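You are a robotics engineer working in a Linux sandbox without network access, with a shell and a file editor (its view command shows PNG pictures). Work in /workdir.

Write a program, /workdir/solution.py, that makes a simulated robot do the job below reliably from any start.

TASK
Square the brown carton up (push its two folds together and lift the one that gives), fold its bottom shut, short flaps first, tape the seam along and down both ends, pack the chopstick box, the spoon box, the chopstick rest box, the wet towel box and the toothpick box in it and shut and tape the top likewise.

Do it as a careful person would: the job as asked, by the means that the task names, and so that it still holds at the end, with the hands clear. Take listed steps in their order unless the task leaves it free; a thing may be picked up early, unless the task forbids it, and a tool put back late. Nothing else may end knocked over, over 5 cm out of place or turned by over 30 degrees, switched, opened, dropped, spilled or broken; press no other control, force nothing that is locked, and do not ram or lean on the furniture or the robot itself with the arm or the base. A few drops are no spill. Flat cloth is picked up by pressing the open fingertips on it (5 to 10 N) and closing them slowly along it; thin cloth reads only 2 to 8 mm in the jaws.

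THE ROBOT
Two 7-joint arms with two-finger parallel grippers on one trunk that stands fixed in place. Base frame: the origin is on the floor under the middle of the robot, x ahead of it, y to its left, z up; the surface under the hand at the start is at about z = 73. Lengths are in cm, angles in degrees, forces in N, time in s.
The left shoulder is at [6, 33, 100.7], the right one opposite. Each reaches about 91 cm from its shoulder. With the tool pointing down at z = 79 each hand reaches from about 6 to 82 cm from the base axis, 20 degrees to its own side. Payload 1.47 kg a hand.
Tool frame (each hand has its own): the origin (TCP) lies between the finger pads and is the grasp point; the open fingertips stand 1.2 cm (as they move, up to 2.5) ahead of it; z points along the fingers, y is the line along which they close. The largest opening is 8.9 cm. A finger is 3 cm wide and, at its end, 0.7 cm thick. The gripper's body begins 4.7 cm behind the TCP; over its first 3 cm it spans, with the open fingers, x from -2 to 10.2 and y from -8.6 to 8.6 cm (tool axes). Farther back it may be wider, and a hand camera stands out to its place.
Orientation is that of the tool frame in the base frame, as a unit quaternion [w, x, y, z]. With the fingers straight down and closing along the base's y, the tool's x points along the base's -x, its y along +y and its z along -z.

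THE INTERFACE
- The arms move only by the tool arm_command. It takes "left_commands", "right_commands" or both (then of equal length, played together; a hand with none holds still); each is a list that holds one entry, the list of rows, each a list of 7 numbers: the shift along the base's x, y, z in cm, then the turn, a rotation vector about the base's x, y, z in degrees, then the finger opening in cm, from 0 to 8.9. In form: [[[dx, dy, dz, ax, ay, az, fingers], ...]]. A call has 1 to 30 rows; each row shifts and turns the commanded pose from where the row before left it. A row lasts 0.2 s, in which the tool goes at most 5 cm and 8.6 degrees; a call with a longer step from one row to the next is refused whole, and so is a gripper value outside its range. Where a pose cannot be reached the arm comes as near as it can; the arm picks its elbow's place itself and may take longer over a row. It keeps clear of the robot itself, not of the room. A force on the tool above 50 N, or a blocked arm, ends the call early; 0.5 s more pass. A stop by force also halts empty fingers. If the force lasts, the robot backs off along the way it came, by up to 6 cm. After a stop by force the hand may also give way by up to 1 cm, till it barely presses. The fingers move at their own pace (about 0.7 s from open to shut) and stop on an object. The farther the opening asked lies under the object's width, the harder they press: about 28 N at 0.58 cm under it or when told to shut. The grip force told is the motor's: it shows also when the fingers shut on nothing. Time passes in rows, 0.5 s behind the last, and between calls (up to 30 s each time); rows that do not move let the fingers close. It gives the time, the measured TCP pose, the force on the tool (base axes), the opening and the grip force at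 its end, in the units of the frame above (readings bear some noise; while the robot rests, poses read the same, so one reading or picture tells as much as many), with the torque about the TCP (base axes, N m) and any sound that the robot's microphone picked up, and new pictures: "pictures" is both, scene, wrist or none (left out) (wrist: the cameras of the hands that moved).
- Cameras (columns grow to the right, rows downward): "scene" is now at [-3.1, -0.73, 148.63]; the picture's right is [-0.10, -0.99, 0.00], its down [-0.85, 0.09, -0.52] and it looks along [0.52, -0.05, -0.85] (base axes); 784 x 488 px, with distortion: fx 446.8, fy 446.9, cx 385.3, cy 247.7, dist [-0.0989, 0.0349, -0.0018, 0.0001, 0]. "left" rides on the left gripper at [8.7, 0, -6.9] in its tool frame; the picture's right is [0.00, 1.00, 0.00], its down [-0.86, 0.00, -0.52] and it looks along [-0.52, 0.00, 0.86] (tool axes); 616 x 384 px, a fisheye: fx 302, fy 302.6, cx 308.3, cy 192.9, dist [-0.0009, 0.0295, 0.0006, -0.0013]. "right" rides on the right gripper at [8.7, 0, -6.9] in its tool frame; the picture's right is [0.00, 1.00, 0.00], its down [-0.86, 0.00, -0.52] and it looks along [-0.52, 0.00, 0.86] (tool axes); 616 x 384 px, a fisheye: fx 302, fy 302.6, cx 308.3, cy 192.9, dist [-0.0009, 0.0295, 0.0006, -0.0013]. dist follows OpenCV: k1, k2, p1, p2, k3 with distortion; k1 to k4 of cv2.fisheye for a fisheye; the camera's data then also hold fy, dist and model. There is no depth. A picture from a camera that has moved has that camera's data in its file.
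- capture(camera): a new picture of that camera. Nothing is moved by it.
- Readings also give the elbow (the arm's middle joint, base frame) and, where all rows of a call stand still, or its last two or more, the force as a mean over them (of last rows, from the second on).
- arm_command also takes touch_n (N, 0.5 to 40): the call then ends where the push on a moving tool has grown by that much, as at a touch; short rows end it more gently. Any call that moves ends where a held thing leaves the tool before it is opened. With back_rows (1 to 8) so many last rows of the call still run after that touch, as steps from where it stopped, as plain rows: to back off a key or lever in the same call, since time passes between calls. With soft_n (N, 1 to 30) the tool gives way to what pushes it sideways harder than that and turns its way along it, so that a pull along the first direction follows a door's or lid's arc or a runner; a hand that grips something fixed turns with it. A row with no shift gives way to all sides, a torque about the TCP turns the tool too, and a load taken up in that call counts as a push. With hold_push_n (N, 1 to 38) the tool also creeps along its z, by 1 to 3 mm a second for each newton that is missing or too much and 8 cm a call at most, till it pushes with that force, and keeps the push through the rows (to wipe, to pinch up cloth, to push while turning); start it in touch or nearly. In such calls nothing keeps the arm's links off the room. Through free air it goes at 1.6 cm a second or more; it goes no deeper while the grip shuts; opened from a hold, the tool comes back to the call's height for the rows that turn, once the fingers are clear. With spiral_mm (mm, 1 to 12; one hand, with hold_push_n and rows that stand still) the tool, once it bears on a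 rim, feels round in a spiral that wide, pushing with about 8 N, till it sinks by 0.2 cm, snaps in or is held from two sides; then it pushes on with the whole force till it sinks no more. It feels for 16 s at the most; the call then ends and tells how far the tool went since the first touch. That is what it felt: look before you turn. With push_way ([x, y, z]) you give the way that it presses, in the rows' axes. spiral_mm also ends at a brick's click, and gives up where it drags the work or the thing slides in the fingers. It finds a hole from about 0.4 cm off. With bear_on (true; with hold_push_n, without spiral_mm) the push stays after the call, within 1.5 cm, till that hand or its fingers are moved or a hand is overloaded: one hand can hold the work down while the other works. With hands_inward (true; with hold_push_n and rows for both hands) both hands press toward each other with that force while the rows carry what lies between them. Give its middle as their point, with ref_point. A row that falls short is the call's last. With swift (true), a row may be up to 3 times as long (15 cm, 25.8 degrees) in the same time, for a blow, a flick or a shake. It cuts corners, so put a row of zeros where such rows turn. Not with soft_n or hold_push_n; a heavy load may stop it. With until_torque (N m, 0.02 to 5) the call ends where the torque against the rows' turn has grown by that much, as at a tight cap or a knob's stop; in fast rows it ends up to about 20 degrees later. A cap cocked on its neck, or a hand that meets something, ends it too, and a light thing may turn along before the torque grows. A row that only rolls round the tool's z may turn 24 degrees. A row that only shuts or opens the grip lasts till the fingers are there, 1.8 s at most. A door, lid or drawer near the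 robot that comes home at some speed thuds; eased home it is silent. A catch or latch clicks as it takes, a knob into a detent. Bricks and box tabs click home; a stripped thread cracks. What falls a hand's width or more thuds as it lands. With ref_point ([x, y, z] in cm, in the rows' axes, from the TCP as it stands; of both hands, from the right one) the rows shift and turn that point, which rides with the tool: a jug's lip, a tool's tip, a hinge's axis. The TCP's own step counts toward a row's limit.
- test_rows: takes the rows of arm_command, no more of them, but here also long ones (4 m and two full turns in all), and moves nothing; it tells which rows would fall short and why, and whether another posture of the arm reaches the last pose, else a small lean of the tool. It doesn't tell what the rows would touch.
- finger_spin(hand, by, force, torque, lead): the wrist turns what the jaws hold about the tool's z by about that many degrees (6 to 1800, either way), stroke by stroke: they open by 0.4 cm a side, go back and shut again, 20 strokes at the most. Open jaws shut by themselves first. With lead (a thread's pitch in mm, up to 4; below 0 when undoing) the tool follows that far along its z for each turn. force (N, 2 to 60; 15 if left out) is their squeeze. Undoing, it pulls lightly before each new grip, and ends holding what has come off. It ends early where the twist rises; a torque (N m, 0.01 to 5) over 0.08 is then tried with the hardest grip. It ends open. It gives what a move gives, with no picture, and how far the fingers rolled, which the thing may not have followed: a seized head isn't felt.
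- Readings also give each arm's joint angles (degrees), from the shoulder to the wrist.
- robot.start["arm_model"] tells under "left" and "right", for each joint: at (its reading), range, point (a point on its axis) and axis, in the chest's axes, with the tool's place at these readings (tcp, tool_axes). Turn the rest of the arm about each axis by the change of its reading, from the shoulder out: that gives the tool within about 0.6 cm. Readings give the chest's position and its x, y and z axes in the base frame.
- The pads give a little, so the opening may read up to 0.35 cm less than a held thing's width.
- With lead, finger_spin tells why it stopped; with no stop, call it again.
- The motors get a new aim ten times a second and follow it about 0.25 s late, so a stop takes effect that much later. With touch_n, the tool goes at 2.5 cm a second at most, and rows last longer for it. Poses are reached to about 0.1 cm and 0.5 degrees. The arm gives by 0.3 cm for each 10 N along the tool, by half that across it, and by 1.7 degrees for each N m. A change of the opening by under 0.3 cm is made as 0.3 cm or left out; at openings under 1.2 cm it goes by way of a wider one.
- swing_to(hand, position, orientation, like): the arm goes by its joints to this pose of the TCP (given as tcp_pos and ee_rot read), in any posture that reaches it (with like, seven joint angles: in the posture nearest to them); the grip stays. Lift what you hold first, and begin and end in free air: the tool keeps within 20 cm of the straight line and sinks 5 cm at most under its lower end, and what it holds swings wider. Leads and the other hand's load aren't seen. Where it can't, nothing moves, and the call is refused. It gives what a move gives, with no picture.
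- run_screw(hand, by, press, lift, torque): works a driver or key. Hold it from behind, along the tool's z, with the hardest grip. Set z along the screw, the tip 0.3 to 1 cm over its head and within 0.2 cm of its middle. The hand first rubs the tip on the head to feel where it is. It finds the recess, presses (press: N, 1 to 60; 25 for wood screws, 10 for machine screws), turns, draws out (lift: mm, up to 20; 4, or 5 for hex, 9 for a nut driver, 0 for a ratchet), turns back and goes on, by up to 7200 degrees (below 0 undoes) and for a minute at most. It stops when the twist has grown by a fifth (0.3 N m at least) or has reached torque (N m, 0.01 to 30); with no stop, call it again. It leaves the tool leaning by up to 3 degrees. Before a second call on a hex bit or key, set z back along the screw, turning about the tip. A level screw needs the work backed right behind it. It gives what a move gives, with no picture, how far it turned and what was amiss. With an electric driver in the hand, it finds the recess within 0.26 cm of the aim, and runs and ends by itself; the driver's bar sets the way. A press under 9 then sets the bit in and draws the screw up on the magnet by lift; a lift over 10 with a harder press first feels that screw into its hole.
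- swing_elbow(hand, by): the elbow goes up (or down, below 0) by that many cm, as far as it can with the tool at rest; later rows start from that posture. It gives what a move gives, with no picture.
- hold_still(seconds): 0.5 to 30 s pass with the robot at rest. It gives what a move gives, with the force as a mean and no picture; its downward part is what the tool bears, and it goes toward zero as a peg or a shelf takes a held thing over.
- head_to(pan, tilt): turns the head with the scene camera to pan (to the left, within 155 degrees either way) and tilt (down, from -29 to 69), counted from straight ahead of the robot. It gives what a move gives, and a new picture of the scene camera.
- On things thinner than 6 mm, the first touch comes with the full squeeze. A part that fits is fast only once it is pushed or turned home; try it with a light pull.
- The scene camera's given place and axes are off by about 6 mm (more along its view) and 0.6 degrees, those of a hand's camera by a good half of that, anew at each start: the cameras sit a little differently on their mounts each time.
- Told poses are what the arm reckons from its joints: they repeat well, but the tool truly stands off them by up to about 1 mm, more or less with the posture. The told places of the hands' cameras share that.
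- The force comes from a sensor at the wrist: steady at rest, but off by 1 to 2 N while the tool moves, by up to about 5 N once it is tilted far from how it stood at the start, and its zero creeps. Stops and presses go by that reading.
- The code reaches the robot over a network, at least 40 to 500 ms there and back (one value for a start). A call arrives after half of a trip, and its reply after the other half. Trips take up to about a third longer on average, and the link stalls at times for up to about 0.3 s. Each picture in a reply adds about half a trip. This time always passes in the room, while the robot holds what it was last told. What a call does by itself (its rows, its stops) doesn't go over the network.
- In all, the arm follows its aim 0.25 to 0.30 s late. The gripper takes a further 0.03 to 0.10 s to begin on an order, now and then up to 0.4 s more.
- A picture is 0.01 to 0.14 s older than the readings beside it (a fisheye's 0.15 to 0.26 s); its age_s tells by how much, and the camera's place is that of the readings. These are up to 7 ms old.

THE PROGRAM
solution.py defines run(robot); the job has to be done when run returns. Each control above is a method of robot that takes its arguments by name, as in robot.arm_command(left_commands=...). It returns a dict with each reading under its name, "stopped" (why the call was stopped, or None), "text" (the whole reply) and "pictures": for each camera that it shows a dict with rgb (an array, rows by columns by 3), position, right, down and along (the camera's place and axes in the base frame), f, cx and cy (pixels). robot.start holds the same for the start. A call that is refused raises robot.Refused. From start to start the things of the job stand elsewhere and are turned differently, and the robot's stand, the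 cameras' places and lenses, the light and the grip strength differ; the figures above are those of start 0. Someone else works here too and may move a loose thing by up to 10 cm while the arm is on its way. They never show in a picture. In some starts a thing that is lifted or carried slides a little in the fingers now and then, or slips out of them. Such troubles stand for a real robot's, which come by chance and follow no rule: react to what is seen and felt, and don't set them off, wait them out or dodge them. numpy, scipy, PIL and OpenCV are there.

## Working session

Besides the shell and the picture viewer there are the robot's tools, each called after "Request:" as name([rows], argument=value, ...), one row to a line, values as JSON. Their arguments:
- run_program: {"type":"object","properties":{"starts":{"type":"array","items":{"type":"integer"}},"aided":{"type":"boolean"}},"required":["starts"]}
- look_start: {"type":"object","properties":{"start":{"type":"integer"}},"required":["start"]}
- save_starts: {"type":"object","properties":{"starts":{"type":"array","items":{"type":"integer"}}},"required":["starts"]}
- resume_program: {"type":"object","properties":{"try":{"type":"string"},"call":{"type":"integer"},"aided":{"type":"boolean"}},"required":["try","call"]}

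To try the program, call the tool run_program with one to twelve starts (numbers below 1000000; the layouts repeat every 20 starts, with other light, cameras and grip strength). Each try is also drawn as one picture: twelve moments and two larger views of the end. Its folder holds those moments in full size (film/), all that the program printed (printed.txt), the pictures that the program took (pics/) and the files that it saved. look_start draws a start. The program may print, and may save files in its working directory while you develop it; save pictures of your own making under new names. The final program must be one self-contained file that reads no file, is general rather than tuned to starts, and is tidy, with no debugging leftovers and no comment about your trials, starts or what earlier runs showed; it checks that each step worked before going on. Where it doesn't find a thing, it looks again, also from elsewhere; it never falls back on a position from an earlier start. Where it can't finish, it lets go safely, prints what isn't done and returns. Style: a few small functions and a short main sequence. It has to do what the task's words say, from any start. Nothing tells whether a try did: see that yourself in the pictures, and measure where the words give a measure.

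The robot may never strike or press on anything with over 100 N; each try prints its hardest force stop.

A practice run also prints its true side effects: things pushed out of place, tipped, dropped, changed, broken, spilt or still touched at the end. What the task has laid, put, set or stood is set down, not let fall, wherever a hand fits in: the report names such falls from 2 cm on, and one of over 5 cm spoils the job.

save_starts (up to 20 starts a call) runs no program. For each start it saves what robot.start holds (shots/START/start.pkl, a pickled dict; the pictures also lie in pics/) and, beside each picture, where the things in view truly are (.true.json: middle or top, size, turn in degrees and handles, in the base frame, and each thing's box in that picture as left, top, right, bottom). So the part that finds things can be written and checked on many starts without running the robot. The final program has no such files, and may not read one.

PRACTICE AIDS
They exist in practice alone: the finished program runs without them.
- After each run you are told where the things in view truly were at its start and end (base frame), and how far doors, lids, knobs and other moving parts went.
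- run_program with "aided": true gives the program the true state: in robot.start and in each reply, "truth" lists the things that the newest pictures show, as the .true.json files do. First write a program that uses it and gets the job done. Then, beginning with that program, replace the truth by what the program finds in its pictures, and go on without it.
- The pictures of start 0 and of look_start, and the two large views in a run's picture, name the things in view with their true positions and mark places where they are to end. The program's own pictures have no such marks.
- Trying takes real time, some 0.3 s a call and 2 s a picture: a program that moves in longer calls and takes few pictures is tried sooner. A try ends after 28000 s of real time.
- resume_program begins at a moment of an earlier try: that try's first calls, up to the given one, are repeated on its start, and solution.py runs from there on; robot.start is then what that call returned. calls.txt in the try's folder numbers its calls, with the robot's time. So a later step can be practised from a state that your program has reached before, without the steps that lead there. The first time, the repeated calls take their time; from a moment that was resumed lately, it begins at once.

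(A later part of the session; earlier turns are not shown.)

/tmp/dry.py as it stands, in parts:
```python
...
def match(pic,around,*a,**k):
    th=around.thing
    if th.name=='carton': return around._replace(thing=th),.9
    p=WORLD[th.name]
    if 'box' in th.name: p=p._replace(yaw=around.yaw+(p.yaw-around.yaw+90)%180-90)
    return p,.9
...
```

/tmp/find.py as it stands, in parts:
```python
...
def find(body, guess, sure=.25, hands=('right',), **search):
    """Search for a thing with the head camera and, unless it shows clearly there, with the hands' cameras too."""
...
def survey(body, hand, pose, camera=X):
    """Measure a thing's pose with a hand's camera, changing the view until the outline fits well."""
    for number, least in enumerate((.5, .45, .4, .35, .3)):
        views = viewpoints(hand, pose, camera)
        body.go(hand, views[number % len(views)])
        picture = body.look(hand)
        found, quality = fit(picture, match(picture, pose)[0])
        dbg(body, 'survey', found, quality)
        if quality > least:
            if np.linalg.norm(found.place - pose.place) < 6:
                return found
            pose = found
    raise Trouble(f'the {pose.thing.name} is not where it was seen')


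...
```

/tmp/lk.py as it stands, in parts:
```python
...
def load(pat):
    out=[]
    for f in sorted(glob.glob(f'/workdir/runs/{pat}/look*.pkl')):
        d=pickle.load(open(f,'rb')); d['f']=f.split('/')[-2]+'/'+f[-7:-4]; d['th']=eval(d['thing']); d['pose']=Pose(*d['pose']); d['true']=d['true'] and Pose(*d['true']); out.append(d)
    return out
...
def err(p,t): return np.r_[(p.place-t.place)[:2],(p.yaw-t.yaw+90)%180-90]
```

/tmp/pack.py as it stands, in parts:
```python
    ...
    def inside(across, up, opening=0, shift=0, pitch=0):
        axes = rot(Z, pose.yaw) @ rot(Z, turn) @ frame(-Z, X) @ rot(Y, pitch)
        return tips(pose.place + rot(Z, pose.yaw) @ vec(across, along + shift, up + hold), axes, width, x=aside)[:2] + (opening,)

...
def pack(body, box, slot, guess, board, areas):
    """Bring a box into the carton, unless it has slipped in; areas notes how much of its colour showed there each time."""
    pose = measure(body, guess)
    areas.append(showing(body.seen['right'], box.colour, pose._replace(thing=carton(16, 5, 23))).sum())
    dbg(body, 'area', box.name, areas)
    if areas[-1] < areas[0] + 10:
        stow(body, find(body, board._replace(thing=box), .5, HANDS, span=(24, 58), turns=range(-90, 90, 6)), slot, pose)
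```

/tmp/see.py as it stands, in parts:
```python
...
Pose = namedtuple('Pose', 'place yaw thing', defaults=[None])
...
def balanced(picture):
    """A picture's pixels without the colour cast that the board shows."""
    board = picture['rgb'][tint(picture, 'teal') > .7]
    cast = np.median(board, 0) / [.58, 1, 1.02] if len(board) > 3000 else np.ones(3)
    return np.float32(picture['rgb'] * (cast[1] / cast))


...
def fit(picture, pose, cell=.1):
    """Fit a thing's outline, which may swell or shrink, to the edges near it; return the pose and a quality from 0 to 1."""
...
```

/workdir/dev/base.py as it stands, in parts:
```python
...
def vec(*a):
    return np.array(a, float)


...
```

```bash
cd /workdir && cat dev/square.py dev/flip.py dev/fold.py dev/gun.py
```

```text
def square(body, board):
    """Open the flat carton into a tube that lies on a long wall."""
    flat = measure(body, board._replace(thing=FLAT))
    across, along = rot(Z, flat.yaw)[:, :2].T

    def finger(hand, point, lean=0):
        return tips(point + Z * .7 * sin(lean), frame(-Z * cos(lean) - SIDE[hand] * along * sin(lean), across), 0)

    def lift(angle, loaded=1):
        load, lean = loaded * np.interp(angle, [12, 22, 40], [give, .7 * give, .25]), np.interp(angle, [15, 35], [0, 20])
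        depth = np.interp(angle, [15, 45], [0, 1])
        point = right + along * (17 * (1 - cos(angle)) + load + (depth + 1) * sin(lean)) + Z * (17 * sin(angle) - .6 - depth)
        return finger('left', left - along * load), finger('right', point, lean)

    def carry(angle, press=0):
        load, slide = np.interp(angle, [15, 40, 80, 90], [.5, .7, .3, 0]), np.interp(angle, [45, 70], [0, 6])
        fold = left - along * (24.7 + .8 * sin(angle) + 17 * cos(angle) + slide - load) + Z * (17 * sin(angle) - .8 - press)
        fold += along * (.62 if angle < 70 else 1.3 * cos(angle) / sin(angle))
        return (finger('left', left - along * slide, np.interp(angle, [50, 80], [0, 25])),
                tips(fold, frame(along * sin(20) - Z * cos(20), across), 5, y=2.5))

    def both(pairs, **options):
        body.move(dict(zip(HANDS, zip(*pairs))), turn=4, **options)
        dbg(body, 'both')

    def beside(hand, out, up, lean=0):
        return finger(hand, flat.place - across * 2.8 + along * SIDE[hand] * (20.8 + out) + Z * up, lean)

    for h in HANDS:
        body.prepare(h, [beside(h, -3, 10), beside(h, 2, 0), beside(h, -13, 12, 20)])
    body.move({h: [beside(h, -3, 10), beside(h, -3, 5)] for h in HANDS})
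    require(not moved(body, flat), 'the carton has been moved')
    require(not body.move({h: [beside(h, -3, 2.2)] for h in HANDS}, touch_n=6), 'something lies on the carton')
    body.move({h: [beside(h, 2.8, 2.2), beside(h, 1.6, 1.8)] for h in HANDS}, step=1)
    for h in HANDS:
        for _ in range(3):
            if body.pose(h)[0][2] - reach(0) > BOARD + .5:
                body.go(h, beside(h, 1.6, -.8), step=.3, touch_n=6)
                dbg(body, 'board', h)
        require(abs(body.pose(h)[0][2] - reach(0) - BOARD) < .5, 'no room beside the fold')
        body.nudge(h, Z * .2)
    require(body.nudge('right', along * 3.5, step=.25, touch_n=5), 'no carton between the fingers')
    left, right = [body.pose(h)[0] - Z * reach(0) for h in HANDS]
    dbg(body, 'gap', (left - right) @ along)
    require(abs((left - right) @ along - 43) < .8, 'the fingers are not on the folds')
    give = 0
    for _ in range(4):
        squeeze = (body.force('left') - body.force('right')) @ along / 2
        if squeeze < 27:
            give += (30 - squeeze) / 22
            both([lift(2)], step=.4)
    both([lift(a) for a in (*np.arange(2.7, 9, .7), 10, 12, 14, 17, 20, 24)], step=.9)
    both([lift(a) for a in range(28, 65, 4)], step=.9)
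    dbg(body, 'angles')
    both([lift(a, 0) for a in range(55, 10, -10)], step=2)
    fork = shifted(carry(15)[1], -along * 2)
    body.go('right', shifted(body.aim['right'], Z * 8 - along * .5), shifted(fork, Z * 8), fork, step=3)
    both([carry(a) for a in range(15, 85, 5)], step=1)
    body.go('right', carry(82, .8)[1], step=.3)
    body.go('left', shifted(body.aim['left'], along * 6 + Z * 14), shifted(body.aim['left'], along * 18 + Z * 22), step=3)
    body.go('right', *[carry(a, np.interp(a, [90, 120], [.8, .5]))[1] for a in (*range(85, 135, 5), 133, 135, 137, 138)], step=1)
    dbg(body, 'held')
    body.wait(12)
    body.go('right', *[carry(a)[1] for a in (130, 120, 110, 100, 94, 89)], step=1.5)
    body.go('right', shifted(body.aim['right'], Z * 1.5 - along), shifted(body.aim['right'], Z * 6 - along * 3), step=1.5)
    body.retire(*HANDS)
    dbg(body, 'angles')


def flip(body, guess, goal):
    """Press the end walls between both hands and roll the carton a quarter turn away from the robot."""
    start = measure(body, guess)
    depth, _, height = size(start.thing) / 2

    def grip(hand, share, out=0, up=0):
        heading = rot(Z, start.yaw + share * (goal.yaw - start.yaw))
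        roll, along = heading @ rot(Y, 90 * share), heading[:, 1] * SIDE[hand]
        middle = start.place + share * (goal.place - start.place) + Z * (height * cos(90 * share) + depth * sin(90 * share) + up)
        slant = roll @ rot(Y, -45) @ -Z
        return tips(middle + along * (12.4 + out) - roll[:, 0] * 1.2, frame(slant * sin(30) - along * cos(30), -slant), 3, x=1.5)

    def arc(hand, out):
        return [grip(hand, share, out, 1.5) for share in np.linspace(0, 1, 7)]

    for h in HANDS:
        body.prepare(h, [grip(h, 0, 10, 18), grip(h, 0, 3), *arc(h, 0)[::2], grip(h, 1, 8, 14)])
    body.move({h: [grip(h, 0, 10, 18), grip(h, 0, 9, 11)] for h in HANDS})
    require(not moved(body, start), 'the carton has been moved')
    require(not body.move({h: [grip(h, 0, 6, 2), grip(h, 0, 3)] for h in HANDS}, touch_n=12), 'something is in the way of the hands')
    out, rest = -.4, body.force('left') - body.force('right')
    for _ in range(6):
        body.move({h: [grip(h, 0, out)] for h in HANDS}, step=.5)
        squeeze = (body.force('left') - body.force('right') - rest) @ rot(Z, start.yaw)[:, 1] / 2
        dbg(body, 'squeeze', out, squeeze)
        if squeeze > 11:
            break
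        out -= (14 - squeeze) / 24
    require(squeeze > 11, 'no carton between the hands')
    body.move({h: arc(h, out) for h in HANDS}, step=2, turn=6, holding=True)
    body.move({h: [grip(h, 1, out, -1.5)] for h in HANDS}, step=.25, touch_n=3)
    dbg(body, 'down', body.pose('left')[0][2] - grip('left', 1)[0][2])
    body.move({h: [shifted(body.aim[h], rot(Z, goal.yaw)[:, 1] * SIDE[h] * 3)] for h in HANDS}, step=.7)
    body.move({h: [grip(h, 1, 5, 4), grip(h, 1, 10, 16)] for h in HANDS})
    body.retire(*HANDS)


def on_rim(pose):
    """Function that gives the point so far along, across and above the middle of the rim that the flaps fold over."""
    return lambda along, across, up: pose.place + rot(Z, pose.yaw) @ vec(across, along, size(pose.thing)[2] + up)


def leaning(hand, pose, angle, camera):
    return frame(rot(Z, pose.yaw) @ (-Z * cos(angle) - SIDE[hand] * Y * sin(angle)), rot(Z, pose.yaw) @ camera)


def fold(body, guess, shape):
    """Fold the short flaps in and crease the long ones over them, so that the carton takes that shape once they are pressed."""
    pose = measure(body, guess)
    rim = on_rim(pose._replace(thing=shape))

    def short(hand, angle, off=0, up=0, lean=15):
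        off += .2 + 1.5 * abs(cos(angle + lean))
        spot = rim(SIDE[hand] * (12.2 - 5 * sin(angle) + off * cos(angle)), -3.5, 5 * cos(angle) - .4 + up + off * sin(angle))
        return tips(spot, leaning(hand, pose, lean, SIDE[hand] * Y), 0)

    def both_short(along, up):
        return tips(rim(along, 3.6, up), leaning('left', pose, np.interp(up, [6, 13], [0, 22]), X), 8.9)

    def edge(side, along, angle, up=0):
        spot = rim(along, side * (8.9 - 8.5 * sin(angle)), 8.5 * cos(angle) + .2 * sin(angle) + .4 + up)
        return tips(spot, leaning('right', pose, 38, X), 0)

    def crease(side, along):
        body.go('right', edge(side, along, 0, 4), edge(side, along, 0, .8))
        require(body.go('right', edge(side, along, 0, -1.2), step=.3, touch_n=3), 'no flap under the finger')
        require(body.press('right', -Z, 16, most=2.3) < 2.2, 'the finger has slid off the flap')
        level = body.aim['right'][0][2] - edge(side, along, 0)[0][2]
        body.go('right', *[edge(side, along, a, level) for a in (5, 10, 16, 22, 28, 35, 42, 50, 58)], step=.6)
        if side < 0:
            body.go('left', both_short(0, 6), both_short(0, 12), both_short(15, 15))
        body.go('right', *[edge(side, along, a) for a in (68, 78, 89)], step=1)
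        body.go('right', *[edge(side, along, a, .5) for a in (70, 55, 40)], edge(side, along, 30, 5), step=2)
        dbg(body, 'angles')

    body.prepare('left', [short('left', 0, 4, 12), short('left', 0), short('left', 104), both_short(4, 12), both_short(0, 0)])
    body.prepare('right', [short('right', 0, 4, 12), short('right', 0), short('right', 104), edge(-1, -9.4, 0), edge(1, 0, 0)])
    body.move({h: [short(h, 0, 4, 12), short(h, 0, 2.5, 6)] for h in HANDS})
    require(not moved(body, pose), 'the carton has been moved')
    body.move({h: [short(h, 0, 2)] for h in HANDS})
    body.move({h: [short(h, a) for a in range(0, 105, 13)] for h in HANDS}, step=1)
    dbg(body, 'angles')
    body.go('right', short('right', 102, lean=35))
    body.go('left', short('left', 60, 1), short('left', 60, 1, 12), both_short(4, 13), both_short(2.5, 7))
    body.go('left', both_short(2.5, 0), both_short(0, 0), both_short(0, -1), step=1)
    body.go('right', short('right', 90, 2, lean=35), shifted(short('right', 90, 12, lean=35), rim(-8, 0, 0) - rim(0, 0, 0)), edge(-1, -12, 0, 6))
    dbg(body, 'angles')
    crease(-1, -9.4)
    crease(1, 0)
    body.retire(*HANDS)


def gun_grip(gun, opening, up=0, ahead=.8):
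    heading = rot(Z, gun.yaw)[:, 0]
    return gun.place + heading * ahead + Z * (3 + up), frame(-Z, heading), opening


def tipped(gun, pitch):
    """Waypoint that holds the gun's handle raised while its nose rests on the board."""
    place, axes, _ = gun_grip(gun, 0, 18.4 * sin(pitch) + 3.1 * (cos(pitch) - 1))
    return place, axes @ rot(Y, -pitch), 0


def wielding(gun, pose):
    """Way that tips the gun up on its nose and turns it round, right of the carton, toward the side from which it works."""
    turn = [(Pose(pose.place + vec(2, -27, 0) - 6 * rot(Z, yaw)[:, 0], yaw), np.interp(yaw, [90, 160], [30, 66]))
            for yaw in np.linspace(gun.yaw, 160, 19)]
    stand, pitch = turn[0]
    tip = [(Pose(gun.place + (stand.place - gun.place) * share ** 2, gun.yaw), pitch * share) for share in np.arange(1, 12) / 12]
    return [tipped(*stage) for stage in tip + turn]


def roller_in_hand(body):
    """Where the roller lies in the tool's frame, judged by the dark ring on the reel right before the hand's camera."""
    picture, (tcp, axes) = body.look('right'), body.pose('right')
    shade = np.log(blur(picture['rgb'][..., 0], 1.5) + 8)
    dark = np.minimum(cv2.morphologyEx(shade, cv2.MORPH_BLACKHAT, np.ones((21, 21))), .5)
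    points = np.array([(3.5 * cos(a), 3.5 * sin(a), 0) for a in range(70, 291, 5)] + [(11.4, 6, 2.5)])
    seat, rng = vec(7.3, -2.6, -2.5, 0), np.random.default_rng(0)
    for width in (9, 6, 4, 3, 2, 1.5, 1):
        seats = seat + rng.uniform(-width, width, (4000, 4)) * [.17, .08, .15, 2]
        spots = seats[:, None, :3] + points @ Rotation.from_rotvec(-seats[:, 3:] * Y, degrees=True).as_matrix()
        best = cv2.remap(blur(dark, width), pixels(picture, tcp + spots[:, :-1] @ axes.T), None, cv2.INTER_LINEAR).mean(1).argmax()
        seat = seats[best]
    return spots[best, -1]


def take_gun(body, gun, pose, work):
    """Slide the jaws up the handle as far as the reel and wield the gun; tell where its roller seemed to lie when gripped."""
    heading = rot(Z, gun.yaw)[:, 0]
    body.prepare('right', [viewpoints('right', gun, heading)[0], gun_grip(gun, 6), *wielding(gun, pose)[5::6], *work], swivel=60)
    gun = approach(body, 'right', gun, lambda gun: [gun_grip(gun, 6, up, -1.5) for up in (14, 11)], heading)
    require(not body.go('right', gun_grip(gun, 6, .6, -1.5), step=.6, touch_n=5), 'something is in the way of the handle')
    body.grip('right', 2.8)
    body.go('right', *[gun_grip(gun, 2.8, .6, a) for a in (1.6, 1.6, .8)], gun_grip(gun, 2.8), step=.6)
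    require(1.7 < body.grip('right', 0) < 2.7, 'the handle is not in the jaws')
    dbg(body, 'grip', body.state['right_finger_force'])
    seat = roller_in_hand(body)
    dbg(body, 'gun')
    body.go('right', *wielding(gun, pose), step=1.5, holding=True)
    dbg(body, 'gun')
    body.nudge('right', Z * 4, step=2, holding=True)
    return seat


def put_gun(body, home, pose):
    """Turn the gun back and lay it down where it was at first."""
    way = [shifted(waypoint, Z * .7) for waypoint in wielding(home, pose)[::-1]]
    require(not body.go('right', shifted(way[0], Z * 4), holding=True, touch_n=15), 'something is in the way of the tape gun')
    body.go('right', *way[:-6], step=1.5, holding=True)
    body.go('right', *way[-6:], gun_grip(home, 0, .7), gun_grip(home, 0, -1), step=.4, touch_n=7)
    dbg(body, 'gun down', body.aim['right'][0][2] - gun_grip(home, 0)[0][2])
    body.grip('right', 6)
    body.retire('right')


def shift_gun(body, stages):
    """Take the gun by its handle as it lies, lead it through stages (its place and axes) and set it down at the last."""
    lying = stages[0][1]
    heading, pitch = lying[:, 0], np.degrees(np.arcsin(max(lying[2, 0], 0)))

    def way(camera, lean):
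        axes = rot(np.cross(heading, Z), pitch + camera * lean) @ frame(-Z, heading * camera)
        held = [(place - 4 * turn[:, 0], turn @ lying.T @ axes, 0) for place, turn in stages]
        return [(held[0][0] - axes[:, 2] * back, axes, 7.5) for back in (13, 0)] + held[1:]

    grips = [(camera, lean) for camera in (1, -1) for lean in (0, 20, 38)]
    way = way(*min(grips, key=lambda grip: body.plan('right', way(*grip))[0] - 8 * grip[0] + grip[1] / 2))
    body.prepare('right', way)
    body.go('right', way[0])
    body.go('right', way[1], step=.6, touch_n=5)
    require(1.7 < body.grip('right', 0) < 3.9, 'the handle is not in the jaws')
    dbg(body, 'gun')
    body.go('right', *way[2:-1], step=1.5, turn=5, holding=True)
    dbg(body, 'gun')
    body.go('right', way[-1], step=.4, touch_n=8)
    dbg(body, 'shifted', body.aim['right'][0][2] - way[-1][0][2])
    body.grip('right', 5.5)
    body.nudge('right', body.aim['right'][1][:, 2] * -7, step=1)
    body.retire('right')


def tidy_gun(body, board, home, pose):
    """See to it that the gun lies on its back in its own place, bringing it there first and then rolling it; return its pose."""
    for _ in range(8):
        attitude, gun = find_gun(body, board, pose)
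        roll, pitch, height, _ = ATTITUDES[attitude]
        astray = np.linalg.norm(gun.place - home.place) + abs(gun.yaw - home.yaw) / 8
        if roll == 0 and astray < 6:
            return gun
        if roll == 0 or astray > 12:
            yaw = home.yaw if abs(gun.yaw) < 110 else 30 * np.sign(gun.yaw)
            level = max(gun.place[2], BOARD + size(pose.thing)[2] * (gun.place[1] > pose.place[1] - 13))
            start, clear = [vec(*place[:2], level + 22) for place in (gun.place, pose.place - 32 * Y)]
            places = [.85 * start + .15 * clear, clear, clear, home.place + vec(6, 0, 20), home.place + Z * (height - 1)]
            stages = [(place, gun_axes(turn, pitch, roll)) for place, turn in zip(places, (gun.yaw, gun.yaw, yaw, yaw, yaw))]
        elif roll == 180:
            stages = [(home.place + Z * up, gun_axes(0, -47, turn)) for up, turn in ((17.5, 180), (17.5, 275), (12, 275))]
        else:
            stages = [(home.place + Z * (height * cos(tip) + up), rot(Z, pitch) @ rot(X, tip) @ gun_axes(0, pitch, roll))
                      for up, tip in ((1, 0), (3.5, 45), (1, 45))]
        shift_gun(body, [(gun.place + Z * height, gun_axes(gun.yaw, pitch, roll)), *stages])
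    raise Trouble('the tape gun does not stay in its place')
```

```bash
cd /workdir && cat dev/tape.py dev/pack.py dev/m.py; cat dev/lg.sh; cat dev/x_drop.py; cat dev/lk.py
```

```text
def pin(body, pose):
    """Press both long flaps shut with the left hand; return the carton's pose as it is then."""
    def fork(up):
        return tips(on_rim(pose)(7, 0, up + .6), leaning('left', pose, 25, Y), np.interp(up, [.5, 3], [8, 8.9]))

    body.prepare('left', [fork(14), fork(0)])
    body.go('left', fork(14), fork(7))
    body.go('left', fork(3), fork(.5), step=1)
    gone = body.press('left', -Z, 22)
    dbg(body, 'angles')
    pinned = measure(body, pose)
    require(gone > .5 and np.linalg.norm(pinned.place - pose.place) < 2, 'the long flaps do not lie flat')
    return pinned


def rolling(pose, place, up, tilt=0, shift=0):
    """Waypoint that brings the gun's roller so far along and above the seam; shift moves the roller in the tool's frame."""
    axes = rot(Z, pose.yaw) @ rot(X, -tilt) @ frame(X, -Z)
    return on_rim(pose)(place, 0, up) - axes @ (vec(18.25, 3.35, 0) + shift), axes, 0


def tape(body, pose, shift):
    """Roll one strip up the right end, along the seam and down the left end, the left hand holding the carton."""
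    rim, along = on_rim(pose), rot(Z, pose.yaw)[:, 1]

    def roller(place, up, tilt=0):
        return rolling(pose, place, up, tilt, shift)

    def roll(*way):
        blocked = body.go('right', *way, holding=True, step=.8, turn=4, touch_n=14)
        dbg(body, 'roll', body.pose('right')[0] + body.pose('right')[1] @ (vec(18.25, 3.35, 0) + shift) - rim(0, 0, 0), body.heard)
        require(not blocked and 'rip' in body.heard, 'the tape does not take')
        body.heard = ''

    def finger(place, out, up, lean=0):
        return tips(rim(place, out, up), rot(Z, pose.yaw) @ frame(X * sin(lean) - Z * cos(lean), X), 0)

    over, back = [finger(42, 5, 25, 30), finger(22, 8, 29, 40), finger(0, 4, 24, 20), finger(-3, 0, 3)], []
    try:
        body.go('right', roller(-14.8, -6, -25), step=2, holding=True)
        dbg(body, 'gun')
        rest, body.heard = body.force('right'), ''
        wall = -14.8 + body.press('right', along, 6.5, 7, 4, rest)
        roll(roller(wall, 0, -25))
        body.go('right', roller(-13.1, 1.3, -15), roller(-12.2, 2.1, 5), roller(-11.2, 2, 15), step=1, turn=4, holding=True)
        level = 2
        for place, tilt in ((-7, 15), (-2, 15), (4, 30), (10, 50)):
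            level -= body.press('right', -Z, 7.5, 25 - tilt / 4, 2.5, rest)
            if place == 4:
                body.go('left', shifted(body.aim['left'], Z * 3), shifted(body.aim['left'], Z * 12 + along * 12), over[0])
            roll(roller(place, level, tilt))
        back = over[::-1]
        body.go('left', *over[1:], finger(-3, 0, 1.2))
        body.press('left', -Z, 18, most=2.5)
        level -= body.press('right', -Z, 7, 12, 1.2, rest)
        corner = [roller(place, level + up, 60) for place, up in ((13.6, .3), (14.5, -.9), (14.4, -2))]
        body.go('right', roller(12.4, level, 55), *corner, step=.7, turn=4, holding=True)
        wall = 14.4 - body.press('right', -along, 6, 10, 3.2, rest)
        dbg(body, 'corner', body.heard)
        roll(roller(wall, -6, 60))
        dbg(body, 'gun')
    finally:
        with suppress(OutOfReach):
            body.nudge('right', along * np.sign((body.aim['right'][0] - pose.place) @ along) * 2 + Z, step=1)
        body.go('left', *back)
        body.retire('left')
        with suppress(OutOfReach):
            body.nudge('right', Z * 10)
        body.go('right', roller(-5, 6, 10), roller(-20, 4))


def taped(body, pose):
    """Look at the carton from either end: does tape show all along the seam and down both end walls?"""
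    rim, views, ratios = on_rim(pose), {}, []
    for hand, side in SIDE.items():
        axes = rot(Z, pose.yaw) @ rot(X, -30 * side) @ frame(X * sin(23) - Z * cos(23), X)
        views[hand] = [(rim(27 * side, 0, 21) - axes @ vec(8.7, 0, -6.9), axes, 8.9)]
        body.prepare(hand, views[hand])
    body.move(views)
    for hand, side in SIDE.items():
        lane = [(place, .3) for place in range(1, 12, 2)] + [(12.1, -1), (12.1, -3)]
        spots = np.array([[rim(place * side, across, up) for across in (-5.5, -1, 1, 5.5)] for place, up in lane])
        picture = body.look(hand)
        red, _, blue = cv2.split(cv2.remap(blur(picture['rgb'], 2), pixels(picture, spots), None, cv2.INTER_LINEAR) + 1)
        ratios.append((blue / red)[:, 1:3].mean(1) / (blue / red)[:, ::3].mean(1))
        dbg(body, 'inspect', pose, ratios[-1])
    body.retire(*HANDS)
    return np.max(ratios) < .85


def lay_strip(body, pose, gun, home, passes):
    """Take the gun, tape the pinned carton and put the gun back; each new strip is aimed a little differently."""
    work = [rolling(pose, *stage) for stage in ((-20, 4), (-12, 2, -15), (0, 1, 20), (13, -6, 60))]
    seat = take_gun(body, gun, pose, work)
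    try:
        body.go('right', rolling(pose, -16.5, -6, -25), step=2, holding=True)
        slide = (roller_in_hand(body) - seat) * [1, 0, 1]
        dbg(body, 'slide', slide)
        require(np.linalg.norm(slide) < 2.3, 'the tape gun has slid in the jaws')
        passes.append(False)
        tape(body, pose, slide + Z * (-.2, .3, .9)[len(passes) % 3])
        passes[-1] = True
    finally:
        if body.holds('right'):
            put_gun(body, home, pose)


def seal(body, guess, board, home, passes):
    """Tape the seam until the strip is seen to be whole; passes notes which strips were heard to be laid from end to end."""
    while True:
        gun, pose = tidy_gun(body, board, home, guess), measure(body, guess)
        if passes and (taped(body, pose) or sum(passes) > 1):
            return
        lay_strip(body, pin(body, pose), gun, home, passes)


def make_room(body, hand, top):
    """Press on a box's top and slide it to either side, which pushes its neighbours away."""
    across = unit(top[1][:, 1] * [1, 1, 0])
    body.go(hand, *[shifted(top, Z * 2.5)] * 4)
    if body.go(hand, shifted(top, -Z * 1.5), step=.3, touch_n=3):
        body.press(hand, -Z, 7)
        body.go(hand, *[shifted(body.aim[hand], across * shift) for shift in (2.5, -2.5, 0)], step=.6)
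        dbg(body, 'room')


def stow(body, spot, slot, pose):
    """Set a box down lengthwise in the open carton, then push it to a long wall if its slot says so."""
    box, hand = spot.thing, 'left' if spot.place[1] > pose.place[1] else 'right'
    (along, side, floor), (length, width, height) = slot, size(box)
    hold, aside, turn = .7 if length > 20 else height - 1.8, min(0, 5 - abs(along)), 90 if along <= 0 else -90

    def grip(spot, up, opening=0):
        outward = (spot.place - SHOULDER[hand]) * [1, 1, 0]
        lean = np.interp(np.linalg.norm(outward), [17, 25, 68, 84], [-14, 0, 0, 38])
        axes = rot(np.cross(outward, Z), lean) @ frame(-Z, rot(Z, spot.yaw)[:, 0])
        inward = unit(outward) * lean * max(0, up - 6) / 20
        return tips(spot.place - inward + Z * (hold + up), axes, width, x=aside)[:2] + (opening,)

    def inside(across, up, opening=0, shift=0, pitch=0):
        axes = rot(Z, pose.yaw) @ rot(Z, turn) @ frame(-Z, X) @ rot(Y, pitch)
        return tips(pose.place + rot(Z, pose.yaw) @ vec(across, along + shift, up + hold), axes, width, x=aside)[:2] + (opening,)

    def pusher(across, up):
        axes = rot(Z, pose.yaw) @ frame(X * across - Z * 15, Y * turn)
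        return tips(pose.place + rot(Z, pose.yaw) @ vec(across, along, floor + up), axes, 0, x=aside)

    def carry(spot):
        halfway = (grip(spot, 23)[0] + entry[0][0]) / 2, rot(Z, (spot.yaw + pose.yaw + turn) / 2) @ frame(-Z, X), 0
        return [grip(spot, 6), grip(spot, 23), halfway, entry[0]]

    def way(spot):
        return [viewpoints(hand, spot)[0], grip(spot, 0), *carry(spot), inside(side, floor)]

    def cost(spot):
        camera = np.abs(spot.place + rot(Z, spot.yaw)[:, 0] * 10 - pose.place)
        return body.plan(hand, way(spot))[0] + 50 * (camera[0] < 13 and camera[1] < 16)

    steps = [(26, 1.2, 25), (20, 1.2, 25), (12, -.6, 25)] if length > 20 else [(22, -along / 2, 0), (9, -along / 2, 0)]
    entry = [inside(side, up, 0, shift, pitch) for up, shift, pitch in (*steps, (8, 0, 0))]
    spot = min(spot, spot._replace(yaw=spot.yaw % 360 - 180), key=cost)
    body.prepare(hand, way(spot))
    spot = approach(body, hand, spot, lambda spot: [grip(spot, up, width + 1.8) for up in (16, 6)])
    if body.go(hand, grip(spot, 0, width + 1.8), step=.6, touch_n=4):
        body.go(hand, grip(spot, 5, width + 1.8))
        make_room(body, hand, tips(spot.place + Z * height, body.aim[hand][1], 1.5))
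        raise Trouble(f'something was in the way of the {box.name}')
    try:
        require(height - .6 < body.grip(hand, 0) < width + .6, f'the {box.name} is not in the jaws')
        dbg(body, 'grip')
        body.go(hand, grip(spot, 4), step=1, holding=True)
        body.go(hand, *carry(spot), step=3, holding=True)
        dbg(body, 'box', box.name, hand)
        body.go(hand, *entry[1:], inside(side, -.5), step=.5, turn=3, touch_n=4, holding=True)
        level = body.aim[hand][0][2] - inside(side, 0)[0][2]
        dbg(body, 'set down', level - floor)
        if level + height > 9.8:
            body.go(hand, *[w for w in entry[::-1] if w[0][2] > body.aim[hand][0][2]], *carry(spot)[::-1], step=3, holding=True)
            body.go(hand, grip(spot, -1), step=.5, touch_n=4)
            raise Trouble(f'the {box.name} does not go in')
    finally:
        body.grip(hand, width + .7)
    body.nudge(hand, Z * 3.4, step=1)
    if abs(side) == 1 and level < floor + 1.5:
        behind, wall = side * (-.6 - width / 2), side * (7.7 - width)
        body.go(hand, *[pusher(behind, height + 1.5)] * 3, pusher(behind, 1.4), pusher(wall, 1.4), pusher(0, 4), step=.7)
        dbg(body, 'pushed')
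    body.go(hand, inside(0, 23, body.aim[hand][2], -along / 2))
    dbg(body, 'box', box.name, hand)
    body.retire(hand)


def pack(body, box, slot, guess, board, areas):
    """Bring a box into the carton, unless it has slipped in; areas notes how much of its colour showed there each time."""
    pose = measure(body, guess)
    areas.append(showing(body.seen['right'], box.colour, pose._replace(thing=carton(16, 5, 23))).sum())
    dbg(body, 'area', box.name, areas)
    if areas[-1] < areas[0] + 10:
        stow(body, find(body, board._replace(thing=box), .5, HANDS, span=(24, 58), turns=range(-90, 90, 6)), slot, pose)


# Each box's place in the carton: along it, across it (1 and -1 are pushed to a wall) and above the board.
SLOTS = [(0, 1, .8), (4.2, -1, .8), (-5.2, 0, .8), (-4.6, 0, 3.8), (6.5, .4, .8)]
TRIES = 8


def attempt(body, step, *args):
    """Run a step, each of which begins by looking, until it has worked."""
    for failures in range(TRIES):
        body.failures = failures
        try:
            return step(body, *args)
        except Trouble as trouble:
            print(f'{step.__name__}: {trouble}')
            dbg(body, 'angles')
            with suppress(Trouble):
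                body.let_go()
    raise Trouble(f'{step.__name__} failed {TRIES} times')


def look_round(body):
    """Find the board and the gun's own place."""
    body.retire(*HANDS)
    board = find(body, Pose(vec(50, 0, BOARD), 0, MAT), span=(25, 25))
    home = find_gun(body, board, board)[1]
    with suppress(Trouble):
        home = calibrate(body, home)
    body.retire('right')
    return board, home


def steps(board, home):
    """The steps of the job, each with its name and arguments."""
    def at(shape):
        place = np.clip(vec(53, 0, BOARD), board.place - [7, 6, 0], board.place + [7.5, 5, 0])
        return Pose(place, 1.1 * place[1], shape)

    return [('squaring the carton', square, board),
            ('standing it bottom up', flip, Pose(board.place + Y * 4, 0, TUBE), at(STANDING)),
            ('folding the bottom', fold, at(STANDING), HALF_SHUT),
            ('taping the bottom', seal, at(HALF_SHUT), board, home, []),
            ('laying it on its side', flip, at(HALF_SHUT), at(LYING)),
            ('standing it upright', flip, at(LYING), at(HALF_SHUT)),
            *[(f'packing the {box.name}', pack, box, slot, at(HALF_SHUT), board, []) for box, slot in zip(BOXES, SLOTS)],
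            ('folding the top', fold, at(HALF_SHUT), SHUT),
            ('taping the top and putting the gun back', seal, at(SHUT), board, home, [])]


def run(robot):
    body, todo = Body(robot), [('the whole job',)]
    try:
        todo = steps(*attempt(body, look_round))
        while todo:
            attempt(body, *todo[0][1:])
            todo.pop(0)
        dbg(body, 'angles')
        print('The carton is packed and taped.')
    except Trouble as trouble:
        print(f'Stopped, as {trouble}. Not done:', ', '.join(step[0] for step in todo))
# lg.sh run pattern-to-drop
for f in /workdir/runs/$1*/printed.txt; do echo "== $f"; grep -v -E "^ *$|${2:-zzzz}" $f | cut -c1-${3:-170}; done


_steps, _lay = steps, lay_strip
DROPS = []
def steps(board, home):
    return _steps(board, home)[:4]
def lay_strip(body, pose, gun, home, passes):
    rng = np.random.default_rng(int(body.robot.start['pictures']['scene']['rgb'].sum()) + len(DROPS))
    if len(DROPS) >= 4:
        return _lay(body, pose, gun, home, passes)
    work = [rolling(pose, *stage) for stage in ((-17.5, -6, -25), (0, 1, 20), (13, -6, 60), (-20, 4))]
    where = rng.choice(7, p=[.15, .2, .3, .23, .06, .0, .06])
    DROPS.append(where)
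    real = body.go
    def drop():
        print('      DROP', where)
        body.go = real
        dbg(body, 'gun')
        body.grip('right', float(rng.choice([3, 3.5, 7]))); body.wait(1.5); body.grip('right', 0)
        dbg(body, 'gun')
        raise Trouble('experiment: dropped')
    if where == 0:
        def go(hand, *way, **k):
            if len(way) > 25:
                real(hand, *way[:int(rng.integers(8, 28))], **k); drop()
            return real(hand, *way, **k)
        body.go = go
    take_gun(body, gun, pose, work)
    try:
        if where == 2:
            a, b, s = body.aim['right'], work[0], rng.uniform(.2, .8); d, r = leg(a, b)
            body.go('right', (a[0] + d * s, Rotation.from_rotvec(r * s, degrees=True).as_matrix() @ a[1], 0), step=2)
        if where >= 3:
            body.go('right', work[0], step=2)
        if where >= 4:
            body.go('right', rolling(pose, -17.5, 4, -15), rolling(pose, -20, 4), rolling(pose, -9, 5, 10), step=2)
        if where == 5:
            body.retire('left'); body.go('right', rolling(pose, 5, 5, 30), rolling(pose, 17, 3, 60), rolling(pose, 17, -4, 60), step=2)
        if where == 6:
            body.retire('left'); body.go('right', rolling(pose, rng.uniform(0, 10), 4, 30), step=2)
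        drop()
    finally:
        if body.holds('right'):
            put_gun(body, home, pose)
import sys,pickle,glob,time
exec(open('/workdir/dev/base.py').read()+open('/workdir/dev/see.py').read())
GUNS=[GUN]*4
np.set_printoptions(precision=1,suppress=True,linewidth=200)
from PIL import Image
def load(pat):
    out=[]
    for f in sorted(glob.glob(f'/workdir/runs/{pat}/look*.pkl')):
        d=pickle.load(open(f,'rb')); d['f']=f.split('/')[-2]+'/'+f[-7:-4]; d['th']=eval(d['thing']); d['pose']=Pose(*d['pose']); d['true']=d['true'] and Pose(*d['true']); out.append(d)
    return out
def draw(pic,th,poses,im=None):
    im=np.uint8(np.clip(pic['rgb'],0,255)) if im is None else im
    for p,col in zip(poses,((0,255,0),(255,0,255),(0,255,255))):
        if p is None: continue
        for part in th.parts:
            P=p.place+part@rot(Z,p.yaw).T; P=np.concatenate([P[:,None]*t+P[None]*(1-t) for t in np.linspace(0,1,9)]).reshape(-1,3)
            u=pixels(pic,P); u=u[(u!=-1).all(1)]
            if len(u): cv2.polylines(im,[np.int32(cv2.convexHull(u)*16)],True,col,1,cv2.LINE_AA,4)
    return im
def sheet(ims,cols=3,size=(616,384),name='a'):
    ims=[cv2.resize(i,size,interpolation=cv2.INTER_AREA) for i in ims]; ims=ims+[ims[0]*0]*(-len(ims)%cols)
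    Image.fromarray(np.vstack([np.hstack(ims[i:i+cols]) for i in range(0,len(ims),cols)])).save(f'/workdir/v/{name}.png')
def err(p,t): return np.r_[(p.place-t.place)[:2],(p.yaw-t.yaw+90)%180-90]
```

```bash
cd /workdir && mkdir -p dev/v040 && cp dev/*.py dev/v040/ && python3 - <<'EOF'
import re
p='/workdir/dev/pack.py'; s=open(p).read()
s=s.replace("""    steps = [(26, 1.2, 25), (20, 1.2, 25), (12, -.6, 25)] if length > 20 else [(22, -along / 2, 0), (9, -along / 2, 0)]
    entry = [inside(side, up, 0, shift, pitch) for up, shift, pitch in (*steps, (8, 0, 0))]
""","""    steps = [(26, 1.2, 25), (20, 1.2, 25), (12, .1, 25)] if length > 20 else [(22, -along / 2, 0), (9, -along / 2, 0)]
    entry = [inside(side, up, 0, shift + (0, .4, -.4)[body.failures % 3], pitch) for up, shift, pitch in (*steps, (8, 0, 0))]
""")
open(p,'w').write(s)
p='/workdir/dev/find.py'; s=open(p).read()
s=s.replace("""        found, quality = fit(picture, match(picture, pose)[0])
""","""        found, quality = max((fit(picture, match(picture, pose, (span, span))[0]) for span in (2.5, 14)), key=lambda fitted: fitted[1])
""")
open(p,'w').write(s)
EOF
ls runs | tail -60 | tr '\n' ' '; cat > /tmp/sv.py <<'EOF'
exec(open('/workdir/dev/lk.py').read())
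import sys
rng=np.random.default_rng(0)
for pat in sys.argv[1:]:
    L=[d for d in load(pat) if d['tag']=='survey']
    n=0; t0=time.time()
    for d in L:
        pic=d['picture']; pic['rgb']=balanced(pic)
        ref=d['true'] or d['pose']
        g=Pose(ref.place+vec(*rng.normal(0,.7,2),0), d['pose'].yaw+rng.normal(0,2), d['th'])
        r=[fit(pic,match(pic,g,(s,s))[0]) for s in (2.5,14)]
        b=max(r,key=lambda x:x[1])
        e=err(b[0],ref)
        if np.linalg.norm(r[0][0].place-r[1][0].place)>.3 or np.abs(e[:2]).max()>.6 or b[1]<.45:
            print(d['f'],d['thing'],'true' if d['true'] else 'old',[ (err(x[0],ref),round(float(x[1]),2)) for x in r],'oldq',round(float(d['q']),2))
    print(pat,len(L),round((time.time()-t0)/max(1,len(L)),2))
EOF
timeout 550 python3 /tmp/sv.py '040_start4*' 2>&1 | cut -c1-200 | head -70
```

```text
031_start6 032_start1 033_start0 034_start0 034_start1 034_start13 034_start16 034_start18 034_start2 034_start3 034_start6 035_start0 035_start2 035_start21 035_start26 035_start28 035_start29 035_start31 035_start33 035_start36 035_start37 035_start38 035_start39 036_start0 036_start19 036_start2 036_start21 036_start28 036_start29 036_start31 036_start33 036_start36 036_start38 036_start39 036_start7 037_start0 037_start1 037_start13 037_start19 037_start4 037_start8 038_start4 039_start0 039_start1 039_start13 039_start19 039_start4 039_start8 040_start41 040_start43 040_start44 040_start45 040_start46 040_start50 040_start52 040_start53 040_start54 040_start55 040_start57 040_start59 040_start41/009 FLAT old [(array([2. , 0. , 0.9]), 0.21), (array([2. , 0. , 0.9]), 0.21)] oldq 0.18
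040_start41/010 FLAT old [(array([-0.,  0.,  0.]), 0.3), (array([-0.,  0.,  0.]), 0.3)] oldq 0.3
040_start41/011 FLAT old [(array([ 0. , -0. , -0.1]), 0.17), (array([ 0. , -0. , -0.1]), 0.17)] oldq 0.17
040_start41/012 FLAT old [(array([ 0., -0.,  0.]), 0.3), (array([ 0., -0.,  0.]), 0.3)] oldq 0.31
040_start41/013 FLAT old [(array([1.8, 0. , 0.6]), 0.21), (array([1.8, 0. , 0.6]), 0.21)] oldq 0.18
040_start41/016 FLAT old [(array([-0.1, -0. ,  0. ]), 0.16), (array([-0.1, -0. ,  0. ]), 0.16)] oldq 0.16
040_start41/017 FLAT old [(array([-0., -0.,  0.]), 0.29), (array([-0., -0.,  0.]), 0.29)] oldq 0.3
040_start41/018 FLAT old [(array([-0., -0.,  0.]), 0.16), (array([-0., -0.,  0.]), 0.16)] oldq 0.16
040_start41/019 FLAT old [(array([0., 0., 0.]), 0.3), (array([0., 0., 0.]), 0.3)] oldq 0.29
040_start41/020 FLAT old [(array([2. , 0. , 1.7]), 0.18), (array([2. , 0. , 1.7]), 0.18)] oldq 0.16
040_start41/023 FLAT old [(array([-0.,  0., -0.]), 0.16), (array([-0.,  0., -0.]), 0.16)] oldq 0.17
040_start41/024 FLAT old [(array([0., 0., 0.]), 0.3), (array([0., 0., 0.]), 0.3)] oldq 0.3
040_start41/025 FLAT old [(array([0. , 0. , 0.1]), 0.17), (array([0. , 0. , 0.1]), 0.17)] oldq 0.17
040_start41/026 FLAT old [(array([-0., -0., -0.]), 0.3), (array([-0., -0., -0.]), 0.3)] oldq 0.3
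040_start41/027 FLAT old [(array([-0.,  0., -0.]), 0.17), (array([-0.,  0., -0.]), 0.17)] oldq 0.17
040_start41/030 FLAT old [(array([1.9, 0.1, 0.9]), 0.22), (array([1.9, 0.1, 0.9]), 0.22)] oldq 0.17
040_start41/031 FLAT old [(array([-0.,  0.,  0.]), 0.3), (array([-0.,  0.,  0.]), 0.3)] oldq 0.31
040_start41/032 FLAT old [(array([-0.1, -0. , -0. ]), 0.17), (array([-0.1, -0. , -0. ]), 0.17)] oldq 0.17
040_start41/033 FLAT old [(array([-0., -0.,  0.]), 0.3), (array([-0., -0.,  0.]), 0.3)] oldq 0.3
040_start41/034 FLAT old [(array([ 0.1,  0. , -0.1]), 0.17), (array([ 0.1,  0. , -0.1]), 0.17)] oldq 0.17
040_start41/037 FLAT old [(array([1.8, 0. , 1.4]), 0.18), (array([1.8, 0. , 1.4]), 0.18)] oldq 0.17
040_start41/038 FLAT old [(array([-0.,  0.,  0.]), 0.3), (array([-0.,  0.,  0.]), 0.3)] oldq 0.3
040_start41/039 FLAT old [(array([1.8, 0. , 1.1]), 0.21), (array([1.8, 0. , 1.1]), 0.21)] oldq 0.16
040_start41/040 FLAT old [(array([0., 0., 0.]), 0.29), (array([0., 0., 0.]), 0.29)] oldq 0.3
040_start41/041 FLAT old [(array([1.9, 0. , 1.2]), 0.2), (array([1.9, 0. , 1.2]), 0.2)] oldq 0.16
040_start41/044 FLAT old [(array([-0., -0., -0.]), 0.17), (array([-0., -0., -0.]), 0.17)] oldq 0.17
040_start41/045 FLAT old [(array([-0.,  0.,  0.]), 0.3), (array([-0.,  0.,  0.]), 0.3)] oldq 0.29
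040_start41/046 FLAT old [(array([-0. , -0. , -0.2]), 0.17), (array([-0. , -0. , -0.2]), 0.17)] oldq 0.17
040_start41/047 FLAT old [(array([0., 0., 0.]), 0.3), (array([0., 0., 0.]), 0.3)] oldq 0.3
040_start41/048 FLAT old [(array([1.9, 0. , 1.1]), 0.19), (array([1.9, 0. , 1.1]), 0.19)] oldq 0.18
040_start41/051 FLAT old [(array([ 0., -0., -0.]), 0.17), (array([ 0., -0., -0.]), 0.17)] oldq 0.18
040_start41/052 FLAT old [(array([ 0., -0., -0.]), 0.3), (array([ 0., -0., -0.]), 0.3)] oldq 0.3
040_start41/053 FLAT old [(array([-0., -0.,  0.]), 0.18), (array([-0., -0.,  0.]), 0.18)] oldq 0.18
040_start41/054 FLAT old [(array([-0.,  0.,  0.]), 0.3), (array([-0.,  0.,  0.]), 0.3)] oldq 0.3
040_start41/055 FLAT old [(array([-0.,  0.,  0.]), 0.18), (array([-0.,  0.,  0.]), 0.18)] oldq 0.18
040_start45/007 FLAT old [(array([ 0. , -1. ,  0.3]), 0.62), (array([ 0. , -1. ,  0.3]), 0.62)] oldq 0.48
040_start45/008 FLAT old [(array([-0.1, -0.9,  0.7]), 0.58), (array([-0.1, -0.9,  0.7]), 0.58)] oldq 0.43
040_start45/009 FLAT old [(array([ 0. , -1.1,  0.1]), 0.63), (array([ 0. , -1.1,  0.1]), 0.63)] oldq 0.55
040_start45/013 STANDING old [(array([-0. , -0. , -0.1]), 0.23), (array([-0. , -0. , -0.1]), 0.23)] oldq 0.23
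040_start45/032 HALF_SHUT old [(array([-0.1, -0. , -0.4]), 0.27), (array([-4.5, -0.1, -2.6]), 0.83)] oldq 0.27
040_start45/037 HALF_SHUT old [(array([-0. , -0. , -0.3]), 0.31), (array([-4.5, -0.1, -2.5]), 0.84)] oldq 0.28
040_start45/044 HALF_SHUT old [(array([-0. , -0. , -0.1]), 0.35), (array([-4.4, -0.1, -1.1]), 0.82)] oldq 0.36
040_start45/052 HALF_SHUT old [(array([0. , 0. , 0.2]), 0.31), (array([0. , 0. , 0.2]), 0.31)] oldq 0.31
040_start45/060 HALF_SHUT old [(array([-0. ,  0. ,  0.1]), 0.35), (array([-0. ,  0. ,  0.1]), 0.35)] oldq 0.34
040_start45/068 HALF_SHUT old [(array([-0.,  0.,  0.]), 0.34), (array([-0.,  0.,  0.]), 0.34)] oldq 0.33
040_start45/076 HALF_SHUT old [(array([0., 0., 0.]), 0.4), (array([0., 0., 0.]), 0.4)] oldq 0.39
040_start45/084 HALF_SHUT old [(array([-0. ,  0. ,  0.2]), 0.38), (array([-0. ,  0. ,  0.2]), 0.38)] oldq 0.39
040_start46/034 BOXES[1] old [(array([ 0.1, -0. , -1. ]), 0.11), (array([-12.7,   7.4,  24.6]), 0.18)] oldq 0.15
040_start4* 164 0.41
```

```bash
cd /workdir && sh dev/lg.sh 040_start41 'swing|find ' 190 | head -40; sh dev/lg.sh 040_start44 'swing|find ' 190 | head -30
```

```text
== /workdir/runs/040_start41/printed.txt
    3 spot 0.93 on its back [ 61.5 -29.5  73.8] 0 truth None
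   14 survey GUN [ 61.5 -30.3] 0.2 q 0.51 err None
   24 survey GUN [ 61.3 -29.8] -0.2 q 0.57 err None
   24 mount [ 2.2 -0.9  0.9] r[ 62.2 -22.4 101.6]F[0 0 0]w8.9
   38 survey FLAT [65.3  1.9] -0.1 q 0.62 err None
   53 bare carton 0.0
   61 board left l[62.5 24.4 76.4]F[0 0 0]w0.0 r[ 62.4 -20.4  78. ]F[0 0 0]w0.0
   65 board right l[62.5 24.3 76.6]F[0 0 0]w0.0 r[ 62.4 -20.4  76.2]F[0 0 1]w0.0
   70 gap 42.93 l[62.5 24.6 76.6]F[0 1 0]w0.0 r[ 62.4 -18.4  76.5]F[0 0 0]w0.0
   72 both l[62.5 24.4 76.6]F[-1 12  1]w0.0 r[ 62.6 -18.3  76.5]F[ -1 -14   2]w0.0
   73 both l[62.5 24.4 76.7]F[-1 20  2]w0.0 r[ 62.7 -18.3  76.5]F[ -1 -22   4]w0.0
   75 both l[62.6 24.4 76.7]F[-2 24  4]w0.0 r[ 62.7 -18.2  76.5]F[ -2 -26   5]w0.0
   76 both l[62.6 24.3 76.7]F[-3 26  4]w0.0 r[ 62.7 -18.2  76.5]F[ -3 -28   5]w0.0
   80 both l[62.6 24.5 76.8]F[ 0 17  3]w0.0 r[ 62.8 -16.9  82.8]F[  0 -17   5]w0.0
   84 both l[62.7 25.7 77.3]F[-5 15 12]w0.0 r[62.7 -9.8 90.2]F[  1 -12   0]w0.0
   88 both l[62.4 24.8 76.6]F[0 0 0]w0.0 r[ 62.5 -17.9  80.3]F[0 0 0]w0.0
   98 both l[62.5 19.8 76.7]F[0 3 0]w0.0 r[62.4 -7.9 93. ]F[ 0 -2  0]w5.1
  102 STOP stopped in row 4 (right hand): the held thing left the tool; the commanded pose is now the
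  110 STOP stopped in row 23 (right hand): the arm was blocked; the commanded pose is now the measure
square: stopped in row 23 (right hand): the arm was blocked; the commanded pose is now the measured one
  112 STOP stopped in row 3 (right hand): the held thing left the tool; the commanded pose is now the
  134 survey FLAT [69.   1.9] 0.7 q 0.18 err None
  139 survey FLAT [64.4  1.5] -1.0 q 0.30 err None
  144 survey FLAT [69.1  1.9] 0.8 q 0.17 err None
  149 survey FLAT [64.3  1.5] -1.1 q 0.31 err None
  153 survey FLAT [69.2  1.9] 0.8 q 0.18 err None
square: the carton is not where it was seen
  177 survey FLAT [68.9  1.9] 0.5 q 0.16 err None
  182 survey FLAT [64.5  1.5] -1.0 q 0.30 err None
  186 survey FLAT [69.1  1.9] 0.5 q 0.16 err None
  190 survey FLAT [64.4  1.5] -1.1 q 0.29 err None
  195 survey FLAT [68.9  1.9] 0.4 q 0.16 err None
square: the carton is not where it was seen
  218 survey FLAT [68.8  1.9] 0.5 q 0.17 err None
  223 survey FLAT [64.4  1.4] -1.0 q 0.30 err None
  228 survey FLAT [68.8  1.8] 0.6 q 0.17 err None
  233 survey FLAT [64.4  1.4] -1.1 q 0.30 err None
  237 survey FLAT [68.8  1.9] 0.5 q 0.17 err None
square: the carton is not where it was seen
== /workdir/runs/040_start44/printed.txt
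    2 spot 0.95 on its back [ 39.5 -34.   73.8] 0 truth None
   11 survey GUN [ 39.4 -35.4] 0.8 q 0.48 err None
   14 survey GUN [ 39.5 -35.3] 0.6 q 0.57 err None
   23 survey GUN [ 39.9 -35. ] 0.6 q 0.49 err None
   26 survey GUN [ 39.9 -35. ] -0.2 q 0.69 err None
   26 mount [1.4 2.2 1.2] r[ 40.2 -20.4  98.6]F[0 0 0]w8.9
   39 survey FLAT [43.2 -3.3] 0.3 q 0.55 err None
   51 bare carton 0.0
   58 board left l[40.3 19.2 76.2]F[0 0 1]w0.0 r[ 40.4 -25.8  78.1]F[0 0 0]w0.0
   62 board right l[40.3 19.2 76.4]F[0 0 0]w0.0 r[ 40.5 -25.8  76.2]F[0 0 1]w0.0
   66 gap 42.97 l[40.3 19.4 76.4]F[0 2 1]w0.0 r[ 40.4 -23.6  76.5]F[0 0 0]w0.0
   68 both l[40.2 19.2 76.5]F[ 1 22  4]w0.0 r[ 40.4 -23.5  76.5]F[  0 -26   4]w0.0
   69 both l[40.2 19.2 76.5]F[ 2 27  5]w0.0 r[ 40.4 -23.5  76.5]F[  1 -32   5]w0.0
   73 both l[40.2 19.3 76.6]F[-1 19  7]w0.0 r[ 40.4 -22.1  82.7]F[ -2 -20   6]w0.0
   78 both l[40.3 20.4 77. ]F[-6 29 19]w0.0 r[ 40.6 -14.9  90.2]F[  2 -19   1]w0.0
   81 both l[40.2 19.5 76.4]F[0 0 0]w0.0 r[ 40.5 -23.   80.2]F[0 0 0]w0.0
   91 both l[40.2 14.6 76.5]F[0 2 0]w0.0 r[ 40.4 -13.   92.8]F[ 0 -2  2]w4.9
  101 held l[40.1 32.6 98.5]F[0 0 0]w0.0 r[40.5  0.7 87.7]F[-4 -8 16]w5.1
  129 survey TUBE [43.4  1.8] -0.4 q 0.91 err None
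  144 bare carton 0.0
  154 squeeze -0.4 5.9 l[42.5 16.9 82.6]F[0 6 2]w3.0 r[ 42.1 -13.6  82.5]F[ 0 -6  1]w3.0
  154 squeeze -0.74 12.6 l[42.6 16.9 82.6]F[-1 13  3]w3.0 r[ 42.3 -13.6  82.5]F[ -1 -13   0]w3.0
  161 down 0.15 l[50.8 15.2 88.7]F[0 3 1]w3.0 r[ 50.6 -15.4  88.8]F[ 0 -1  0]w3.0
  175 survey STANDING [50.7 -0.2] -0.3 q 0.74 err None
  188 bare carton 0.0
  216 press right 16 [15.4  1.1]
  237 press right 16 [15.1  1.4]
  249 spot 0.94 on its back [ 39.5 -34.   73.8] 0 truth None
  258 survey HALF_SHUT [50.6 -0.4] -0.5 q 0.80 err None
```

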